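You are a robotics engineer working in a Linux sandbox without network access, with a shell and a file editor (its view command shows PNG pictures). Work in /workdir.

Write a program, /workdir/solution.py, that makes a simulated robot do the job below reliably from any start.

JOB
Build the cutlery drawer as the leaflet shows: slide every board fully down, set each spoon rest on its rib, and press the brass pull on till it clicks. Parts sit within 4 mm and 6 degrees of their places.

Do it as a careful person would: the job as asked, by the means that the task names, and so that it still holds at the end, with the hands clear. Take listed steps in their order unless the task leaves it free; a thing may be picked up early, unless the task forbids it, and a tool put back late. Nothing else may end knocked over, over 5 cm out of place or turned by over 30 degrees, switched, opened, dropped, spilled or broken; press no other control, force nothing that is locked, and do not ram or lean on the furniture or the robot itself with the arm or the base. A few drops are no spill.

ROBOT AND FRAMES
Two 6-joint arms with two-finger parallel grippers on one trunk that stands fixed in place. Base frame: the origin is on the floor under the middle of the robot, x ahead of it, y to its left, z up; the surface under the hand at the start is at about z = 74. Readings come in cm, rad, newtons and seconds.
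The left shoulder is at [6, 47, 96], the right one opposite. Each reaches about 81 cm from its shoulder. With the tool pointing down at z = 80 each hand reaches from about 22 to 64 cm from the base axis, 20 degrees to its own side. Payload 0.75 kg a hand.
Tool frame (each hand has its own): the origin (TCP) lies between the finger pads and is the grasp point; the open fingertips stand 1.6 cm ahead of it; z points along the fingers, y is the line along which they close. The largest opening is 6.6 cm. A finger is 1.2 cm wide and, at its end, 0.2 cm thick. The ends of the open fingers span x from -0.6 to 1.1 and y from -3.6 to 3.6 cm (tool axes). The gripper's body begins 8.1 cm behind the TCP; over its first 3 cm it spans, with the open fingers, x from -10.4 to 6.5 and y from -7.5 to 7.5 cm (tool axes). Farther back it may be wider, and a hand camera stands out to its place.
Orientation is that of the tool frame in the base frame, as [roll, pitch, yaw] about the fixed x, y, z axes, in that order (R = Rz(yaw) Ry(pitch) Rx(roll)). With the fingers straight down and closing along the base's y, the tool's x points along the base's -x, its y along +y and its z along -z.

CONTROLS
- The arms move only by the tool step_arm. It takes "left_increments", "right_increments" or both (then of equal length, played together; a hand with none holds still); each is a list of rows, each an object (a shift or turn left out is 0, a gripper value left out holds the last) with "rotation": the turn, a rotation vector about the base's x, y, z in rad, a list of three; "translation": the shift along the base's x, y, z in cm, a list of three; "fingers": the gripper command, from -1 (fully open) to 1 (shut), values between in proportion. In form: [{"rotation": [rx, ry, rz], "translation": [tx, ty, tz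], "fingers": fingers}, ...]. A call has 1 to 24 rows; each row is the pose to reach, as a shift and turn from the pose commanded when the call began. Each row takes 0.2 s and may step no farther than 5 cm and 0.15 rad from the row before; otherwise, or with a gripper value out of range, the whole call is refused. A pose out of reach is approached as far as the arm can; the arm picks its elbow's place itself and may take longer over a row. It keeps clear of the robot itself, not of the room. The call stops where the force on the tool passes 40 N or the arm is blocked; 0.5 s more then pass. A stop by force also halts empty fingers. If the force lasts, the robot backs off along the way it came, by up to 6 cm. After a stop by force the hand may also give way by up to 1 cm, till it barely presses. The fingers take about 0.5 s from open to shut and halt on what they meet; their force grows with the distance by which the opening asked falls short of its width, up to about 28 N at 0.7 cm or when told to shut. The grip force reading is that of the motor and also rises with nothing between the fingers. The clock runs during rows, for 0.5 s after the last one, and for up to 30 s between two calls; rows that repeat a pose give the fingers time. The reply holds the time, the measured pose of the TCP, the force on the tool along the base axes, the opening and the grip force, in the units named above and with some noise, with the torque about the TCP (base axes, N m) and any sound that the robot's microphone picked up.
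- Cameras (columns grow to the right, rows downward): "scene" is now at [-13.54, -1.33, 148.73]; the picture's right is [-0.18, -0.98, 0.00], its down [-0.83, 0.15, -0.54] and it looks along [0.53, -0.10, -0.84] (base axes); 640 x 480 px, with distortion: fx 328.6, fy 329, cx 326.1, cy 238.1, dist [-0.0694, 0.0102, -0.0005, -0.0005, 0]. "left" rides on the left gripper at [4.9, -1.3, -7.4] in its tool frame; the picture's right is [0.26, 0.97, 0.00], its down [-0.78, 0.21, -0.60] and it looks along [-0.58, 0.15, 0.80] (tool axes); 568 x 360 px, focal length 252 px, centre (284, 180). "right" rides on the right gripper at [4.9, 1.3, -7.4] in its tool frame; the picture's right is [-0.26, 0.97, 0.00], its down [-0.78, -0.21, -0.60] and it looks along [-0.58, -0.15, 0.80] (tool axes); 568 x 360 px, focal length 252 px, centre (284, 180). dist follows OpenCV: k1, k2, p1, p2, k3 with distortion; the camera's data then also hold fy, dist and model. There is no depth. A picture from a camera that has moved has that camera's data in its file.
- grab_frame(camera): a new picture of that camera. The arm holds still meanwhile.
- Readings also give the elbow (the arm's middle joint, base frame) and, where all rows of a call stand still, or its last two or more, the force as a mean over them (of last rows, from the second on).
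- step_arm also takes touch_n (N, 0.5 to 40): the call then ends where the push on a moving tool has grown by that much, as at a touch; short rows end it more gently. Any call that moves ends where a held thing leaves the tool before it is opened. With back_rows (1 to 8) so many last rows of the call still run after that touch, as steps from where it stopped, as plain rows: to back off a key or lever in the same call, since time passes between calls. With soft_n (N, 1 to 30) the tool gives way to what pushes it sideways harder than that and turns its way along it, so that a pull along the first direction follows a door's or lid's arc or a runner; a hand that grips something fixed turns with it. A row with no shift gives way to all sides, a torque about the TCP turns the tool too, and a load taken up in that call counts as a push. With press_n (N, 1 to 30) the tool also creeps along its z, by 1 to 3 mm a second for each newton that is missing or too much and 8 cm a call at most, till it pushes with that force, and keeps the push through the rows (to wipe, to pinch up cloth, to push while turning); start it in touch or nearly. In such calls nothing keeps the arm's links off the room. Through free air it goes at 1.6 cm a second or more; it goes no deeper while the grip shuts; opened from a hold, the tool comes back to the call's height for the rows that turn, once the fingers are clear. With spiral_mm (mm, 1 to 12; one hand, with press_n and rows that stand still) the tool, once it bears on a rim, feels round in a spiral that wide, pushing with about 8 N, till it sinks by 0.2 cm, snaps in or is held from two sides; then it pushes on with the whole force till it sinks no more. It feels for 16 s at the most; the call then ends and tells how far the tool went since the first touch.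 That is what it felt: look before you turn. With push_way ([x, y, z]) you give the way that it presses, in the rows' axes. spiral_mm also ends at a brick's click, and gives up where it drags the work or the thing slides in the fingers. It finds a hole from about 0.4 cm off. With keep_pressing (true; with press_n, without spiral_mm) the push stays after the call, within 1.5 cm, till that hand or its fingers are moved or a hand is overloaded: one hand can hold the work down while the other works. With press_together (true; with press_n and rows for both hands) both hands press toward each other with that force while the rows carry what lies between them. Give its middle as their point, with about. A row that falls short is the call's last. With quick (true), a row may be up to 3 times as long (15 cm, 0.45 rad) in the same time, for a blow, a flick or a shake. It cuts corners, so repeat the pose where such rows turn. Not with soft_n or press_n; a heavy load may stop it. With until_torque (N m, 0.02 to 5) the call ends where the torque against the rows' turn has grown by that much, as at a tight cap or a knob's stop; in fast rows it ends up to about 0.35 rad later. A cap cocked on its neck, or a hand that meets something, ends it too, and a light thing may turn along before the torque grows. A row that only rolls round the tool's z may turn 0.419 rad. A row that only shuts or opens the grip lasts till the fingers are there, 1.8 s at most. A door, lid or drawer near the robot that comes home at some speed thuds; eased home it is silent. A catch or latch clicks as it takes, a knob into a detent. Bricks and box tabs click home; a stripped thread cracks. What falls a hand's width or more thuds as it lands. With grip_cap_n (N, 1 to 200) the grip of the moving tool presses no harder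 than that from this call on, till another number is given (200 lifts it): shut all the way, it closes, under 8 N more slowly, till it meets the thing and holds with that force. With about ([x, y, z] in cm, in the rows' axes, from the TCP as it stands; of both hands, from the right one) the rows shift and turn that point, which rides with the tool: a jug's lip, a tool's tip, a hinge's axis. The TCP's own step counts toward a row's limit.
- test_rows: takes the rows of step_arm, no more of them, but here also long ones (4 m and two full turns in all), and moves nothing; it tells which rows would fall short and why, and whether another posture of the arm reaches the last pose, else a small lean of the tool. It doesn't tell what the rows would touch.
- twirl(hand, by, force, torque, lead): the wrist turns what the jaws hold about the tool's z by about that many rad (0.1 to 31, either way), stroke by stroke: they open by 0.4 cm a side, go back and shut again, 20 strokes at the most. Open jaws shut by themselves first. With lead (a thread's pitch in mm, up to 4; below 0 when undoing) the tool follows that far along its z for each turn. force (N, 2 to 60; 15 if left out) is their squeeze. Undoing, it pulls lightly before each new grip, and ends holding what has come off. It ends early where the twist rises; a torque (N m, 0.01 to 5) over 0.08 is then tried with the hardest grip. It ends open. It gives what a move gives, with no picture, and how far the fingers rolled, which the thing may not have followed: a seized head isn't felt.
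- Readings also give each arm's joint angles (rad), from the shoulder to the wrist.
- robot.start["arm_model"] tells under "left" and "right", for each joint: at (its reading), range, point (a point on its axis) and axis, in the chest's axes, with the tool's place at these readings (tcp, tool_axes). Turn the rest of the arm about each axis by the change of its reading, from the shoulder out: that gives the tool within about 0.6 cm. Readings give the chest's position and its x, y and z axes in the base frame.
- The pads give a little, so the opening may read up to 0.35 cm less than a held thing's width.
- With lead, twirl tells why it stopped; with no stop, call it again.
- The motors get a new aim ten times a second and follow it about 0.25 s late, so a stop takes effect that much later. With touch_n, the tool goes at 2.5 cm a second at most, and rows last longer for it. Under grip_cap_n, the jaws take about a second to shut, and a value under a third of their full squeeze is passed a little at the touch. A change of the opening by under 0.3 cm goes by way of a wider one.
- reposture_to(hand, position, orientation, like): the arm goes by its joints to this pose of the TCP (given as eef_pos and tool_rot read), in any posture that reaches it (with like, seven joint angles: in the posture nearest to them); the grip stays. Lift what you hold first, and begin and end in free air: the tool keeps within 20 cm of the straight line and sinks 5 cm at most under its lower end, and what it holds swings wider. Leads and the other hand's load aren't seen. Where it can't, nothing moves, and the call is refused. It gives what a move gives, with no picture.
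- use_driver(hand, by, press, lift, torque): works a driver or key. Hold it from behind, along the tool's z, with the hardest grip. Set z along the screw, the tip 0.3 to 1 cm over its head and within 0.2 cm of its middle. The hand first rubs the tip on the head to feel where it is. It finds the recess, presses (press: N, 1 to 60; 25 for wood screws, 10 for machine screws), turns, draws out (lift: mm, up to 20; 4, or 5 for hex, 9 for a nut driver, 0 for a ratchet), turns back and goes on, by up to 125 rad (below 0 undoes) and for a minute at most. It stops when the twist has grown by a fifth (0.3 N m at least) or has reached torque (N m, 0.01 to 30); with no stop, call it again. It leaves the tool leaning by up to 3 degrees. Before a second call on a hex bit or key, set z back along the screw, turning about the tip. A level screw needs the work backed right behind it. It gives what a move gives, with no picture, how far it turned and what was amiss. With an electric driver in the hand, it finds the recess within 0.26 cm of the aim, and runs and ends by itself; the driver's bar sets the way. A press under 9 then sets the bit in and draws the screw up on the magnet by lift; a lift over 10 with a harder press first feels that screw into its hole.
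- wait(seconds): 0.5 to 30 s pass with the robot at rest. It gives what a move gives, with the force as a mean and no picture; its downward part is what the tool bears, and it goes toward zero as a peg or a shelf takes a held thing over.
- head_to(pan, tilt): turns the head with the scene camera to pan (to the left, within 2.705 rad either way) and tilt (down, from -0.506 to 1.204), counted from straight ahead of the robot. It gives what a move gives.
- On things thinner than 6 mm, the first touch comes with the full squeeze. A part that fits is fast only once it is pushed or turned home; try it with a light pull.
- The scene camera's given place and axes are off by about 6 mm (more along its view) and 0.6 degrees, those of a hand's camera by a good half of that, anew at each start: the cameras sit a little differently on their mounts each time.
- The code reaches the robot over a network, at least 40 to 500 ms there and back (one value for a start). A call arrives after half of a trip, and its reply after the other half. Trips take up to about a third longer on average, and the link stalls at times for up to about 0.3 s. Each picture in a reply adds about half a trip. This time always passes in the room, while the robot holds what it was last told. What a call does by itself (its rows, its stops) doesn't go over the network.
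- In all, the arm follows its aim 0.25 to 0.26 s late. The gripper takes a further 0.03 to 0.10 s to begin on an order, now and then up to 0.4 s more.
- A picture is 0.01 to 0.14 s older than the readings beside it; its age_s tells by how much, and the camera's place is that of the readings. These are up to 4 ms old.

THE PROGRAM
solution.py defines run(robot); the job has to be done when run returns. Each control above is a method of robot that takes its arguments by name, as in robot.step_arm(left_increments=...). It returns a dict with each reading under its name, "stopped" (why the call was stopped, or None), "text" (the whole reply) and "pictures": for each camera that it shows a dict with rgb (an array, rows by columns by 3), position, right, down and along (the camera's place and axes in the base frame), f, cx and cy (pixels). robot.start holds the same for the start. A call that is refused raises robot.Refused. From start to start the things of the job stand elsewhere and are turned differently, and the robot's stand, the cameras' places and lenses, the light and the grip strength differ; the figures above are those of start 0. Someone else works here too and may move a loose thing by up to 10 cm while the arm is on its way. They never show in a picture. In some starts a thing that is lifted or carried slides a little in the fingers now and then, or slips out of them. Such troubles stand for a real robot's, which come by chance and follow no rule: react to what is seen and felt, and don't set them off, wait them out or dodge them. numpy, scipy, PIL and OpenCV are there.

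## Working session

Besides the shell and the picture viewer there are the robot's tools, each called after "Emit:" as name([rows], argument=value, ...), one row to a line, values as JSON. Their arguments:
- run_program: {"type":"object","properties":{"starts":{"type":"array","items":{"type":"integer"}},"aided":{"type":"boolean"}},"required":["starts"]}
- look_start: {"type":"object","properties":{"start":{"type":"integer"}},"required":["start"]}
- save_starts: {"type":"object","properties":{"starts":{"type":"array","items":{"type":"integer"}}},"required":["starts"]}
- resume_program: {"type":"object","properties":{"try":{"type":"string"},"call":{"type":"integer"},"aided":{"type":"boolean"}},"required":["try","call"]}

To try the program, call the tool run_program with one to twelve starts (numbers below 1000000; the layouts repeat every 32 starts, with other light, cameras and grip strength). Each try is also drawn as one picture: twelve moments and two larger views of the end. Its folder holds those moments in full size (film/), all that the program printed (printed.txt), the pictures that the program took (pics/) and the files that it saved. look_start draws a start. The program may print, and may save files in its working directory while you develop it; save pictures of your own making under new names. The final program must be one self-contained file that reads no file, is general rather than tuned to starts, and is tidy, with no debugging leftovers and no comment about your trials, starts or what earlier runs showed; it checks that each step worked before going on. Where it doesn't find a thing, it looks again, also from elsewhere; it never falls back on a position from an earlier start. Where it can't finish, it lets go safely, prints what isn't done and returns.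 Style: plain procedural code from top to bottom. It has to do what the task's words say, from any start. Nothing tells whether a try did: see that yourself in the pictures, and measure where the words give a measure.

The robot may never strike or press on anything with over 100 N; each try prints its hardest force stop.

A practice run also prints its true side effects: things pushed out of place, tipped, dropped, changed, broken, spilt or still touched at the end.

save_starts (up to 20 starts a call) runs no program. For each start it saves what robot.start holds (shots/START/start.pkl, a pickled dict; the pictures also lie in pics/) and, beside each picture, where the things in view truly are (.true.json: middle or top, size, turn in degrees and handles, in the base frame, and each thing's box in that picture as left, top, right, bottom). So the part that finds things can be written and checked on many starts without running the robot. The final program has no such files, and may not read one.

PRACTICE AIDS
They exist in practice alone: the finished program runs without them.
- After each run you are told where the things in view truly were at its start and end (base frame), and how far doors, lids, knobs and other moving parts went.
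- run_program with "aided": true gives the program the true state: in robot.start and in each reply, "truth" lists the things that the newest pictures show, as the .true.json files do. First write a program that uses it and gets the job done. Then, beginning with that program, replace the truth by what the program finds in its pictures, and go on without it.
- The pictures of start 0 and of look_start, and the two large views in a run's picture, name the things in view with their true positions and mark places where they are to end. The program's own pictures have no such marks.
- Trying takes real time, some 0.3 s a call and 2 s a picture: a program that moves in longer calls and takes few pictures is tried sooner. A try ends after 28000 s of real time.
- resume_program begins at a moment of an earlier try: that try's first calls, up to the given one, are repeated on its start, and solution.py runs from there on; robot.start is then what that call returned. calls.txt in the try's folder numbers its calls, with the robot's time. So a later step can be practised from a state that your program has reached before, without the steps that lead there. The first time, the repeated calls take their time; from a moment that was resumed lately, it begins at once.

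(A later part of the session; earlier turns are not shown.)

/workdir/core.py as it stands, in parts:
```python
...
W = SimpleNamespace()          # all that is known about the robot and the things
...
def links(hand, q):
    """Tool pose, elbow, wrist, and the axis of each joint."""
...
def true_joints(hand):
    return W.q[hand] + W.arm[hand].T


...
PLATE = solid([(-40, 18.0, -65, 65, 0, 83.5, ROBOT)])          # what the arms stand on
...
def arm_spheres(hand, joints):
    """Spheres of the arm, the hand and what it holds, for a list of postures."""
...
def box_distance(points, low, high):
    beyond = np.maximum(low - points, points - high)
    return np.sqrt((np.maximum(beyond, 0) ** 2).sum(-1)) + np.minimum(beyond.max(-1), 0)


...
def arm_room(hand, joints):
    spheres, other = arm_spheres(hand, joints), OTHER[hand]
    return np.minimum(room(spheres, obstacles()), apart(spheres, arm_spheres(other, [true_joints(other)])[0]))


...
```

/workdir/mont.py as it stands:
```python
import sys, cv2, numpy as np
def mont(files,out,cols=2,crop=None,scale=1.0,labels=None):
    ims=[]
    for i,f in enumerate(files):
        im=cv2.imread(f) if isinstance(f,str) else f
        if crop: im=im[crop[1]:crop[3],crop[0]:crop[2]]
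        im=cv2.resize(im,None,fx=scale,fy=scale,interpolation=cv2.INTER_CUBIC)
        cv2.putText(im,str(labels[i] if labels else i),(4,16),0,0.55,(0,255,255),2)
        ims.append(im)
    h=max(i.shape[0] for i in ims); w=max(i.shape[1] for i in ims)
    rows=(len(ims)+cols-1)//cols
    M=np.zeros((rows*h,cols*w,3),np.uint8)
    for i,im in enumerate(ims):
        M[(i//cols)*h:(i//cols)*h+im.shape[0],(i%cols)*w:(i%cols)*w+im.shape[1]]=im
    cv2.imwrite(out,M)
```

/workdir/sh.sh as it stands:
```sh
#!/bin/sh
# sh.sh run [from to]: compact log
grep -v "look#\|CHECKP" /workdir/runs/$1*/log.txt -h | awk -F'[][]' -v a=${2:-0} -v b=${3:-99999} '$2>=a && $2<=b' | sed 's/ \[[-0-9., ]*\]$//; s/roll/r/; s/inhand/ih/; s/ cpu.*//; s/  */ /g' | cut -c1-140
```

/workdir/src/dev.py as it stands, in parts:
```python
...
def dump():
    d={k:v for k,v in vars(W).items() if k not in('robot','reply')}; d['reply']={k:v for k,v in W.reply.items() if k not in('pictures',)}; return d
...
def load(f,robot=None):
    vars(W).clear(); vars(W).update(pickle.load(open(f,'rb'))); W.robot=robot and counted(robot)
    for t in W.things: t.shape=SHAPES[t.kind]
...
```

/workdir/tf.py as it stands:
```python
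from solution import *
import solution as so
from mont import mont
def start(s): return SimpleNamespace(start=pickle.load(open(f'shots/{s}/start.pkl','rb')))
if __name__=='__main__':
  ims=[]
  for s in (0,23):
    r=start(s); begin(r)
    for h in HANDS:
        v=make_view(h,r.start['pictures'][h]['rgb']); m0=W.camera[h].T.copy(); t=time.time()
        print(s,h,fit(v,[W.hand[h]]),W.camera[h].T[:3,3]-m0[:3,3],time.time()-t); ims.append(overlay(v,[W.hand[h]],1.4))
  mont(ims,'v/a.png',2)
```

```bash
cd /workdir && python - <<'E'
import json
p=json.load(open('cal2_out.json'))
p.update(x1=16.61,wi=10.59,gd=11.105,e0=-15.95,e1=15.15,c0=3.825,c1=9.33,rx=-9.4,wo=11.81,ry0=2.725,ry1=8.175,hx1=17.42,hx=17.17,n0=11.02,n1=11.38,h0=10.52,h1=11.9,eg=5.45,cg=5.45,rza=2.6,rze=2.58,rzb=2.24,rzc=1.97,ls0=4.225,ls1=9.73,cz1=5.0,fz1=5.1,el=11.0,cl=11.0,fL=13.4)
json.dump(p,open('cal2.json','w'))
E
time OMP_NUM_THREADS=1 python cal2.py e0,e1,c0,c1,rx,wo,ry0,ry1,eg,cg,rza,el,cl,fL,cz1 2>&1 | tail -12; grep -h "true in shell \[1[79]" runs/0*/log.txt runs/0*/printed.txt | sed 's/.*true in/true in/' | cut -c1-90
```

```text
269 views
0 0.6552287
1 0.66189176
2 0.6638058
3 0.6655483
x1=16.640(3) wi=10.588(1) gd=11.101(2) fl=0.898(6) ew=0.484(2) cw=0.322(1) rw=0.274(2) rz=1.492(6) rl=1.603(2) H=7.017(5) n0=10.971(8) n1=11.400(9) hx=17.143(4) hx1=17.431(4) h0=10.524(6) h1=11.918(6) tz0=2.420(12) tz1=5.256(10) et=0.459(1) egw=0.333(1) egd=-0.061(2) eh=6.161(6) lt=0.310(1) ls0=4.224(8) ls1=9.716(7) lsw=0.319(1) lsz=2.496(6) lh=4.857(5) ct=0.314(1) cgw=0.320(3) csz=2.437(7) ch=4.789(6) ft=0.763(2) fl0=9.435(5) fl1=13.008(5) fy=0.787(5) fz0=2.111(9) fz1=5.022(7) ch0=10.227(5) ch1=12.166(5) cy=1.338(5) cz0=1.820(9) cs0=10.905(6) cs1=11.496(6) rec=2.546(4) recz=8.021(7) fh=8.313(7) rL=2.303(3) rW=1.200(2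) ra=1.752(3) rze=2.541(5) rzb=2.236(7) rzc=1.971(6) rg=0.334(6) rgz=0.650(100) pL=2.490(7) pz=1.459(14) plz=0.828(21) ply=-2.788(16) pg=0.783(7) pg1=0.982(8) py0=-2.970(12)
true in shell [17.89 -0.07  4.3 ] tilt 3 est [18.11 -0.02  4.51]
true in shell [17.84  0.04  4.3 ] tilt 1 est [17.95  0.04  4.49]
true in shell [19.34  0.05  7.7 ] tilt 3 est [19.56 -0.01  7.78]
true in shell [17.85 -0.1   4.3 ] tilt 0 est [18.01  0.03  4.49]
true in shell [17.49  0.14  7.7 ] tilt 13 est [19.35 -0.01  7.77]
true in shell [17.96  0.05  4.4 ] tilt 0 est [18.09 -0.12  4.49]
true in shell [17.84  0.04  4.3 ] tilt 3 est [18.08  0.08  4.48]
true in shell [17.79 -0.11  4.3 ] tilt 1 est [17.74 -0.1   4.43]
true in shell [17.9  -0.03  4.3 ] tilt 0 est [17.99  0.1   4.47]
true in shell [17.85  0.19  4.3 ] tilt 3 est [17.95  0.05  4.43]
true in shell [19.41  0.09  7.6 ] tilt 3 est [19.6  -0.03  7.64]
true in shell [17.81 -0.21  4.3 ] tilt 0 est [17.97  0.02  4.48]
true in shell [19.43 -0.23  7.6 ] tilt 3 est [19.42  0.03  7.77]
true in shell [17.91 -0.13  4.3 ] tilt 0 est [17.99  0.05  4.47]
true in shell [19.42 -0.17  7.6 ] tilt 3 est [19.39 -0.01  7.78]
true in shell [17.94 -0.09  4.3 ] tilt 3 est [18.18  0.05  4.31]
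true in shell [19.48  0.1   7.6 ] tilt 3 est [19.67  0.12  6.78]
real	2m24.444s
user	2m3.660s
sys	0m17.408s
```

```bash
cd /workdir && ./sh.sh 031_start97 2130 2290 | cut -c1-150 | head -40; grep "STOP" runs/031_start97/log.txt | head -2 | cut -c1-400;  ./sh.sh 031_start97 1175 1275 | cut -c1-120; grep "look#" runs/031_start97/log.txt | awk -F'[][]' '$2>1190 && $2<1235' | cut -c1-150; grep "look#" runs/031_start100/log.txt | awk -F'[][]' '$2>290 && $2<312' | cut -c1-150
```

```text
[2133] bring<g x 2.0 y -9.0 -8.6 z 42.1 43.5 r 0.2 ih 24.6 sh 1.09
[2133] bring -> True
[2136] put_front<put_in x -2.1 y -1.2 -1.2 z 41.1 39.3 r 2.5 ih 24.7 sh 0.95
[2148] sink<put_front x -0.3 y -1.7 -5.2 z 28.4 30.3 r 3.1 ih 25.0 sh 1.11
[2152] withdraw<put_in x -1.7 y -3.0 -6.1 z 48.1 48.8 r 2.7 ih 25.2 sh 1.10
[2154] hover<put_in x 0.4 y -8.2 -10.4 z 42.9 44.6 r 0.1 ih 25.1 sh 1.08
[2157] put_front<put_in x -0.5 y -1.2 -1.4 z 43.3 44.5 r 1.9 ih 25.2 sh 1.06
[2170] sink<put_front x 0.6 y -1.0 -0.9 z 25.2 25.2 r 2.2 ih 25.8 sh 1.11
[2174] put_front<put_in x -0.3 y -2.0 -3.8 z 9.7 -2.6 r 0.0 ih 29.3 sh 0.93
[2174] STOP stopped in row 14 (right hand): the force on the tool passed its limit at 40 N (the readings are from after the stop); the comma
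[2178] withdraw<put_in x 1.5 y -0.7 1.8 z 14.5 3.3 r 2.2 ih 26.0 sh 1.06
[2190] put_in<g x -0.1 y -1.1 -0.0 z 14.1 1.4 r 2.0 ih 26.3 sh 0.98
[2190] STOP stopped in row 12 (right hand): the force on the tool passed its limit at 40 N (the readings are from after the stop); the comma
[2198] hover<put_in x -0.3 y -3.5 1.2 z 15.0 2.9 r 1.9 ih 26.4 sh 1.04
[2198] STOP stopped in row 6 (right hand): the force on the tool passed its limit at 40 N (the readings are from after the stop); the comman
[2205] hover<put_in x -0.2 y -3.9 0.9 z 15.2 3.6 r 1.5 ih 26.6 sh 1.06
[2205] STOP stopped in row 6 (right hand): the force on the tool passed its limit at 40 N (the readings are from after the stop); the comman
[2212] hover<put_in x -11.3 y -4.5 -5.3 z 22.9 14.4 r 1.0 ih 26.6 sh 0.35
[2216] put_front<put_in x -4.5 y -2.5 -1.8 z 25.7 29.9 r 2.0 ih 26.6 sh 0.27
[2228] sink<put_front x -4.5 y -2.7 -2.5 z 21.2 29.8 r 2.9 ih 26.6 sh 0.51
[2233] withdraw<put_in x -7.7 y -3.1 2.7 z 50.3 57.6 r 1.9 ih 26.6 sh 0.34
[2239] put_in<g x 0.1 y -5.2 -0.5 z 16.7 4.9 r 1.8 ih 30.6 sh 0.90
[2247] hover<put_in x 0.1 y -6.9 -6.1 z 41.9 41.7 r 0.2 ih 30.6 sh 0.25
[2252] put_front<put_in x -3.0 y -2.0 -2.0 z 41.6 40.2 r 1.8 ih 30.6 sh 0.18
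[2265] sink<put_front x -0.4 y -3.6 0.3 z 22.0 10.2 r 1.9 ih 33.4 sh 0.94
[2269] put_front<put_in x -0.4 y -10.7 -12.6 z 8.4 -4.2 r 0.5 ih 37.0 sh 0.58
[2276] withdraw<put_in x 0.4 y -1.7 0.9 z 56.8 43.1 r 1.1 ih 37.0 sh 0.26
[2282] put_in<g x 1.4 y -2.4 1.1 z 57.8 44.6 r 0.9 ih 37.0 sh 0.29
[2282] put_in -> False
[2288] get_rid_of -> None
[1206] STOP None ["left hand out of reach, approached as far as the arm can: row 1 (row 1: the arm would meet the robot's body; short by 2.0 cm and 0.105 rad)"]
[1222] STOP stopped in row 3 (left hand): the arm was blocked (forearm on the robot's body); the commanded pose is now the measured one ["left hand out of reach, approached as far as the arm can: row 3 (row 3: the arm would meet the robot's body; short by 3.2 cm and 0.14 rad)"]
[1176] pick -> True
[1198] bring<g x -2.6 y 1.1 1.2 z 92.9 93.1 r 0.4 ih -0.5 sh 0.89
[1206] STOP None ["left hand out of reach, approached as far as the arm can: row 1 (row 1: the arm would meet the robot'
[1207] bring<g x 2.4 y -1.2 -0.9 z 59.0 58.8 r -0.3 ih 0.0 sh 0.00
[1207] bring -> True
[1207] put_in -> False
[1222] STOP stopped in row 3 (left hand): the arm was blocked (forearm on the robot's body); the commanded pose is now t
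[1227] bring<g x -0.1 y 1.4 1.3 z 94.9 95.1 r 0.1 ih -0.3 sh 0.92
[1238] bring<g x -1.2 y -0.2 -0.3 z 57.8 57.5 r 0.0 ih -0.2 sh 0.89
[1238] bring -> True
[1251] sink<put_rest x 0.8 y -0.4 -0.3 z 37.3 38.2 r -0.0 ih -1.6 sh 0.87
[1261] put_rest<put_in x 0.8 y -1.1 -1.0 z 13.9 13.7 r 0.0 ih -1.2 sh 0.83
[1273] sink<put_rest x 2.2 y -0.7 -0.8 z 1.6 1.9 r 0.2 ih -1.6 sh 0.00
[1273] put_in -> True
[1198]   look#568 left r89 S96 E107 L74 L84 L84 C95 C94 r96 s2.0 m91 
[1207]   look#572 right r79 S86 E68 L83 L47 L62 C95 r86 s1.9 m74 
[1207]   look#573 left  s0.0 m0 REJECT
[1227]   look#577 left r92 S83 E68 E114 L59 L117 L75 C93 C120 r84 s1.9 m91 
[296]   look#112 scene E59 E91 L89 L93 L87 C74 C79 r74 r93 S60 F79 P76 r73 r64 s1.8 m77 
[307]   look#115 right E83 L97 L107 S52 s0.7 m88 
```

```bash
cd /workdir && ./sh.sh 031_start100 1480 1990 | cut -c1-120 | head -50; grep "look#" runs/031_start100/log.txt | awk -F'[][]' '$2>1480 && $2<1540' | cut -c1-150
```

```text
[1482] WAY spoon rest right 1 [ 0.16 0. -0.99 0. 0. 2.58] 6.2 real 1315
[1496] pick -> True
[1512] bring<g x -2.4 y -0.4 -0.5 z 90.3 87.6 r 0.6 ih 2.0 sh 0.82
[1524] bring<g x -2.3 y 0.3 0.7 z 52.9 52.0 r 0.1 ih 2.5 sh 0.79
[1524] bring -> True
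[1530] hover<put_in x 0.8 y 0.4 0.6 z 60.4 60.8 r -0.1 ih 2.6 sh 0.87
[1543] sink<put_rest x 0.9 y 0.9 0.8 z 40.0 39.5 r -0.1 ih 3.5 sh 0.62
[1547] put_rest<put_in x 2.1 y -0.9 -1.0 z 27.0 27.5 r 0.1 ih 3.4 sh 0.51
[1552] withdraw<put_in x 2.2 y -1.4 -1.5 z 68.1 68.2 r -0.2 ih 3.9 sh 0.83
[1555] hover<put_in x -0.2 y 0.8 1.0 z 57.3 57.4 r 0.2 ih 3.8 sh 0.82
[1568] sink<put_rest x -1.1 y 0.9 0.7 z 38.5 37.8 r 0.3 ih 4.4 sh 0.66
[1572] put_rest<put_in x 2.1 y -1.1 -1.3 z 26.8 27.6 r -0.2 ih 4.2 sh 0.44
[1577] withdraw<put_in x 0.4 y -0.5 -0.8 z 66.1 66.2 r -0.3 ih 4.7 sh 0.86
[1588] put_in<g x 1.2 y -1.5 -1.8 z 67.5 67.6 r -0.4 ih 5.0 sh 0.75
[1591] hover<put_in x 1.6 y 0.2 0.2 z 58.2 58.3 r 0.1 ih 5.0 sh 0.79
[1604] sink<put_rest x 0.2 y -0.9 -0.9 z 39.3 38.6 r -0.1 ih 5.6 sh 0.80
[1616] put_rest<put_in x 1.4 y -1.2 -1.3 z 32.7 32.1 r -0.4 ih 7.0 sh 0.73
[1621] withdraw<put_in x 2.1 y -1.5 -1.7 z 65.6 65.4 r -0.4 ih 6.4 sh 0.82
[1624] hover<put_in x -0.5 y 0.5 0.4 z 57.4 57.5 r 0.1 ih 6.3 sh 0.80
[1636] sink<put_rest x 0.6 y 0.5 0.8 z 40.8 42.5 r 0.0 ih 4.8 sh 0.73
[1640] put_rest<put_in x 1.7 y -1.0 -1.1 z 32.6 32.7 r -0.0 ih 5.8 sh 0.77
[1646] withdraw<put_in x 2.7 y -1.1 -1.2 z 66.7 67.2 r 0.1 ih 5.4 sh 0.84
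[1655] put_in<g x 2.6 y -1.0 -1.0 z 67.2 67.7 r -0.2 ih 5.4 sh 0.69
[1658] hover<put_in x -0.7 y 0.0 -0.0 z 60.3 60.3 r 0.0 ih 5.4 sh 0.32
[1671] sink<put_rest x 1.1 y -2.2 -2.2 z 35.4 33.6 r -1.1 ih 7.9 sh 0.71
[1686] put_rest<put_in x -1.9 y -2.7 -2.6 z 32.3 33.1 r -0.2 ih 8.1 sh 0.64
[1691] withdraw<put_in x -0.2 y -2.3 -1.9 z 63.5 64.4 r -0.2 ih 8.0 sh 0.71
[1696] hover<put_in x 1.5 y -0.0 0.3 z 58.5 58.5 r 0.1 ih 8.0 sh 0.77
[1708] sink<put_rest x -1.2 y 1.4 1.3 z 38.9 37.4 r 0.4 ih 9.1 sh 0.65
[1712] put_rest<put_in x -0.3 y -1.3 -1.9 z 32.5 32.8 r -0.6 ih 10.0 sh 0.63
[1718] withdraw<put_in x 0.2 y -0.9 -1.4 z 66.6 67.4 r -0.5 ih 9.2 sh 0.68
[1729] put_in<g x 1.5 y -1.3 -2.2 z 67.6 68.5 r -1.1 ih 9.3 sh 0.80
[1729] put_in -> False
[1732] bring<g x 0.7 y 0.8 1.0 z 96.4 96.4 r -0.1 ih 9.4 sh 0.43
[1752] bring<g x 1.5 y 1.0 1.1 z 92.5 92.9 r -0.2 ih 9.1 sh 0.77
[1774] bring<g x 1.0 y -0.6 -0.5 z 58.7 58.6 r 0.1 ih 9.2 sh 0.70
[1774] bring -> True
[1787] sink<put_rest x 0.7 y -0.8 -0.8 z 38.0 36.8 r 0.3 ih 10.2 sh 0.87
[1801] put_rest<put_in x 2.0 y -1.4 -1.4 z 26.8 27.8 r 0.1 ih 10.0 sh 0.47
[1807] withdraw<put_in x 2.4 y -1.2 -1.4 z 66.3 67.0 r 0.1 ih 10.5 sh 0.85
[1810] hover<put_in x -0.3 y -0.1 0.0 z 57.4 57.1 r -0.0 ih 10.8 sh 0.68
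[1823] sink<put_rest x -2.0 y 0.3 0.4 z 45.3 46.4 r -0.1 ih 8.7 sh 0.74
[1826] withdraw<put_in x -0.7 y -0.6 -0.3 z 67.9 68.7 r 0.1 ih 9.2 sh 0.69
[1835] put_in<g x -0.4 y -0.3 0.1 z 68.5 69.3 r 0.1 ih 9.2 sh 0.51
[1835] put_in -> False
[1842] bring<g x 1.3 y 1.5 1.3 z 90.9 90.1 r 0.5 ih 10.1 sh 0.83
[1852] bring<g x -1.1 y 0.1 0.2 z 57.0 57.1 r -0.1 ih 10.1 sh 0.78
[1852] bring -> True
[1865] sink<put_rest x 0.9 y 0.6 0.5 z 45.8 46.4 r -0.2 ih 9.8 sh 0.74
[1868] withdraw<put_in x 0.9 y 0.9 0.7 z 65.8 66.2 r -0.2 ih 10.2 sh 0.71
[1482]   look#638 scene E78 L72 L69 L70 C92 C92 F87 P77 r57 S77 E49 s1.3 m74 
[1486]   look#640 right F81 r69 s2.4 m76 
[1489]   look#642 right F88 r58 s1.0 m72 
[1496]   look#646 right F80 r81 s1.4 m80 
[1512]   look#651 left r82 S101 E98 L81 L96 L88 C87 C101 r56 r50 r79 E85 s3.1 m88 
[1524]   look#655 right r67 S77 L79 L56 C64 r51 E69 s2.8 m66 
[1524]   look#656 left r79 S91 L73 L73 L93 C82 r82 r66 r77 E77 s2.7 m81 
[1530]   look#659 left r87 S90 L65 L66 L91 C83 r81 r74 r78 E80 s2.1 m80 
```

```bash
cd /workdir && python - <<'E'
from tf import *
for c in (568,573,577):
    load(f'runs/031_start97/look{c:04d}.pkl'); h='left'; T,e,w,_=links(h,W.q[h]); print(c,W.q[h],T[:3,3],T[:3,2],e,w,arm_room(h,[true_joints(h)]), 'aim',W.aim[h][:3,3],W.aim[h][:3,2])
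    sp=arm_spheres(h,[W.q[h]])[0]; d=box_distance(sp[:,:3],PLATE.low,PLATE.high)-sp[:,3]; print(sp[d.argmin()],d.min())
E
grep -h "robot's body\|robot itself" runs/*/log.txt runs/*/printed.txt | cut -c1-220 | sort | uniq -c | head; sed -n 570,580p runs/031_start97/calls.txt
```

```text
568 [ 1.69  0.36  1.98 -1.28  1.13 -1.09] [18.62  4.95 91.63] [ 0.85 -0.23 -0.48] [  4.15  30.98 122.  ] [  1.67   9.47 101.24] [2.94] aim [18.51  4.59 92.46] [ 0.85 -0.24 -0.47]
[ 4.42 10.35 90.27  3.  ] 3.768720141491258
573 [ 2.06  0.55  1.43 -0.93  1.22  0.11] [-4.26 -4.36 93.31] [ 0.62 -0.43 -0.65] [ -3.81  28.56 118.36] [-16.71   4.28 106.36] [6.75] aim [-4.44 -4.54 94.38] [ 0.62 -0.45 -0.65]
[-5.07 -3.56 89.76  0.13] 6.129925869453035
577 [ 1.83  0.64  1.56 -1.14  1.55  0.31] [12.85  1.39 91.85] [ 0.94 -0.   -0.35] [  0.24  24.97 116.44] [-5.9   1.48 98.81] [4.27] aim [13.01  0.83 93.05] [ 0.94 -0.02 -0.33]
[ 4.75  2.26 88.92  1.49] 3.9222949631870563
      1 [115] STOP None ["left hand out of reach, approached as far as the arm can: row 2 (row 2: the arm would meet the robot's body; short by 0.5 cm and 0.0 rad)"]
      1 [1206] STOP None ["left hand out of reach, approached as far as the arm can: row 1 (row 1: the arm would meet the robot's body; short by 2.0 cm and 0.105 rad)"]
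      1 [1222] STOP stopped in row 3 (left hand): the arm was blocked (forearm on the robot's body); the commanded pose is now the measured one ["left hand out of reach, approached as far as the arm can: row 3 (row 3: the arm wo
      1 [212] STOP None ["left hand out of reach, approached as far as the arm can: row 8 (row 8: the arm would meet the robot's body; short by 0.4 cm and 0.0 rad)"]
      1 [489] STOP None ["right hand out of reach, approached as far as the arm can: row 6 (row 6: the arm would meet the robot's body; short by 0.3 cm and 0.0 rad)"]
      1 [493] STOP None ["right hand out of reach, approached as far as the arm can: row 1 (row 1: the arm would meet the robot's body; short by 3.0 cm and 0.052 rad)"]
      1 [95] STOP None ["left hand out of reach, approached as far as the arm can: row 4 (row 4: the arm would meet the robot's body; short by 0.5 cm and 0.0 rad)"]
      1 [97] STOP None ["left hand out of reach, approached as far as the arm can: row 1 (row 1: the arm would meet the robot's body; short by 1.5 cm and 0.017 rad)"]
570 1206.2 s step_arm
571 1207.1 s step_arm
572 1218.8 s grab_frame
573 1219.2 s grab_frame
574 1221.7 s step_arm
575 1223.7 s step_arm
576 1226.7 s step_arm
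577 1226.9 s grab_frame
578 1230.5 s step_arm
579 1234.5 s step_arm
580 1238.0 s step_arm
```

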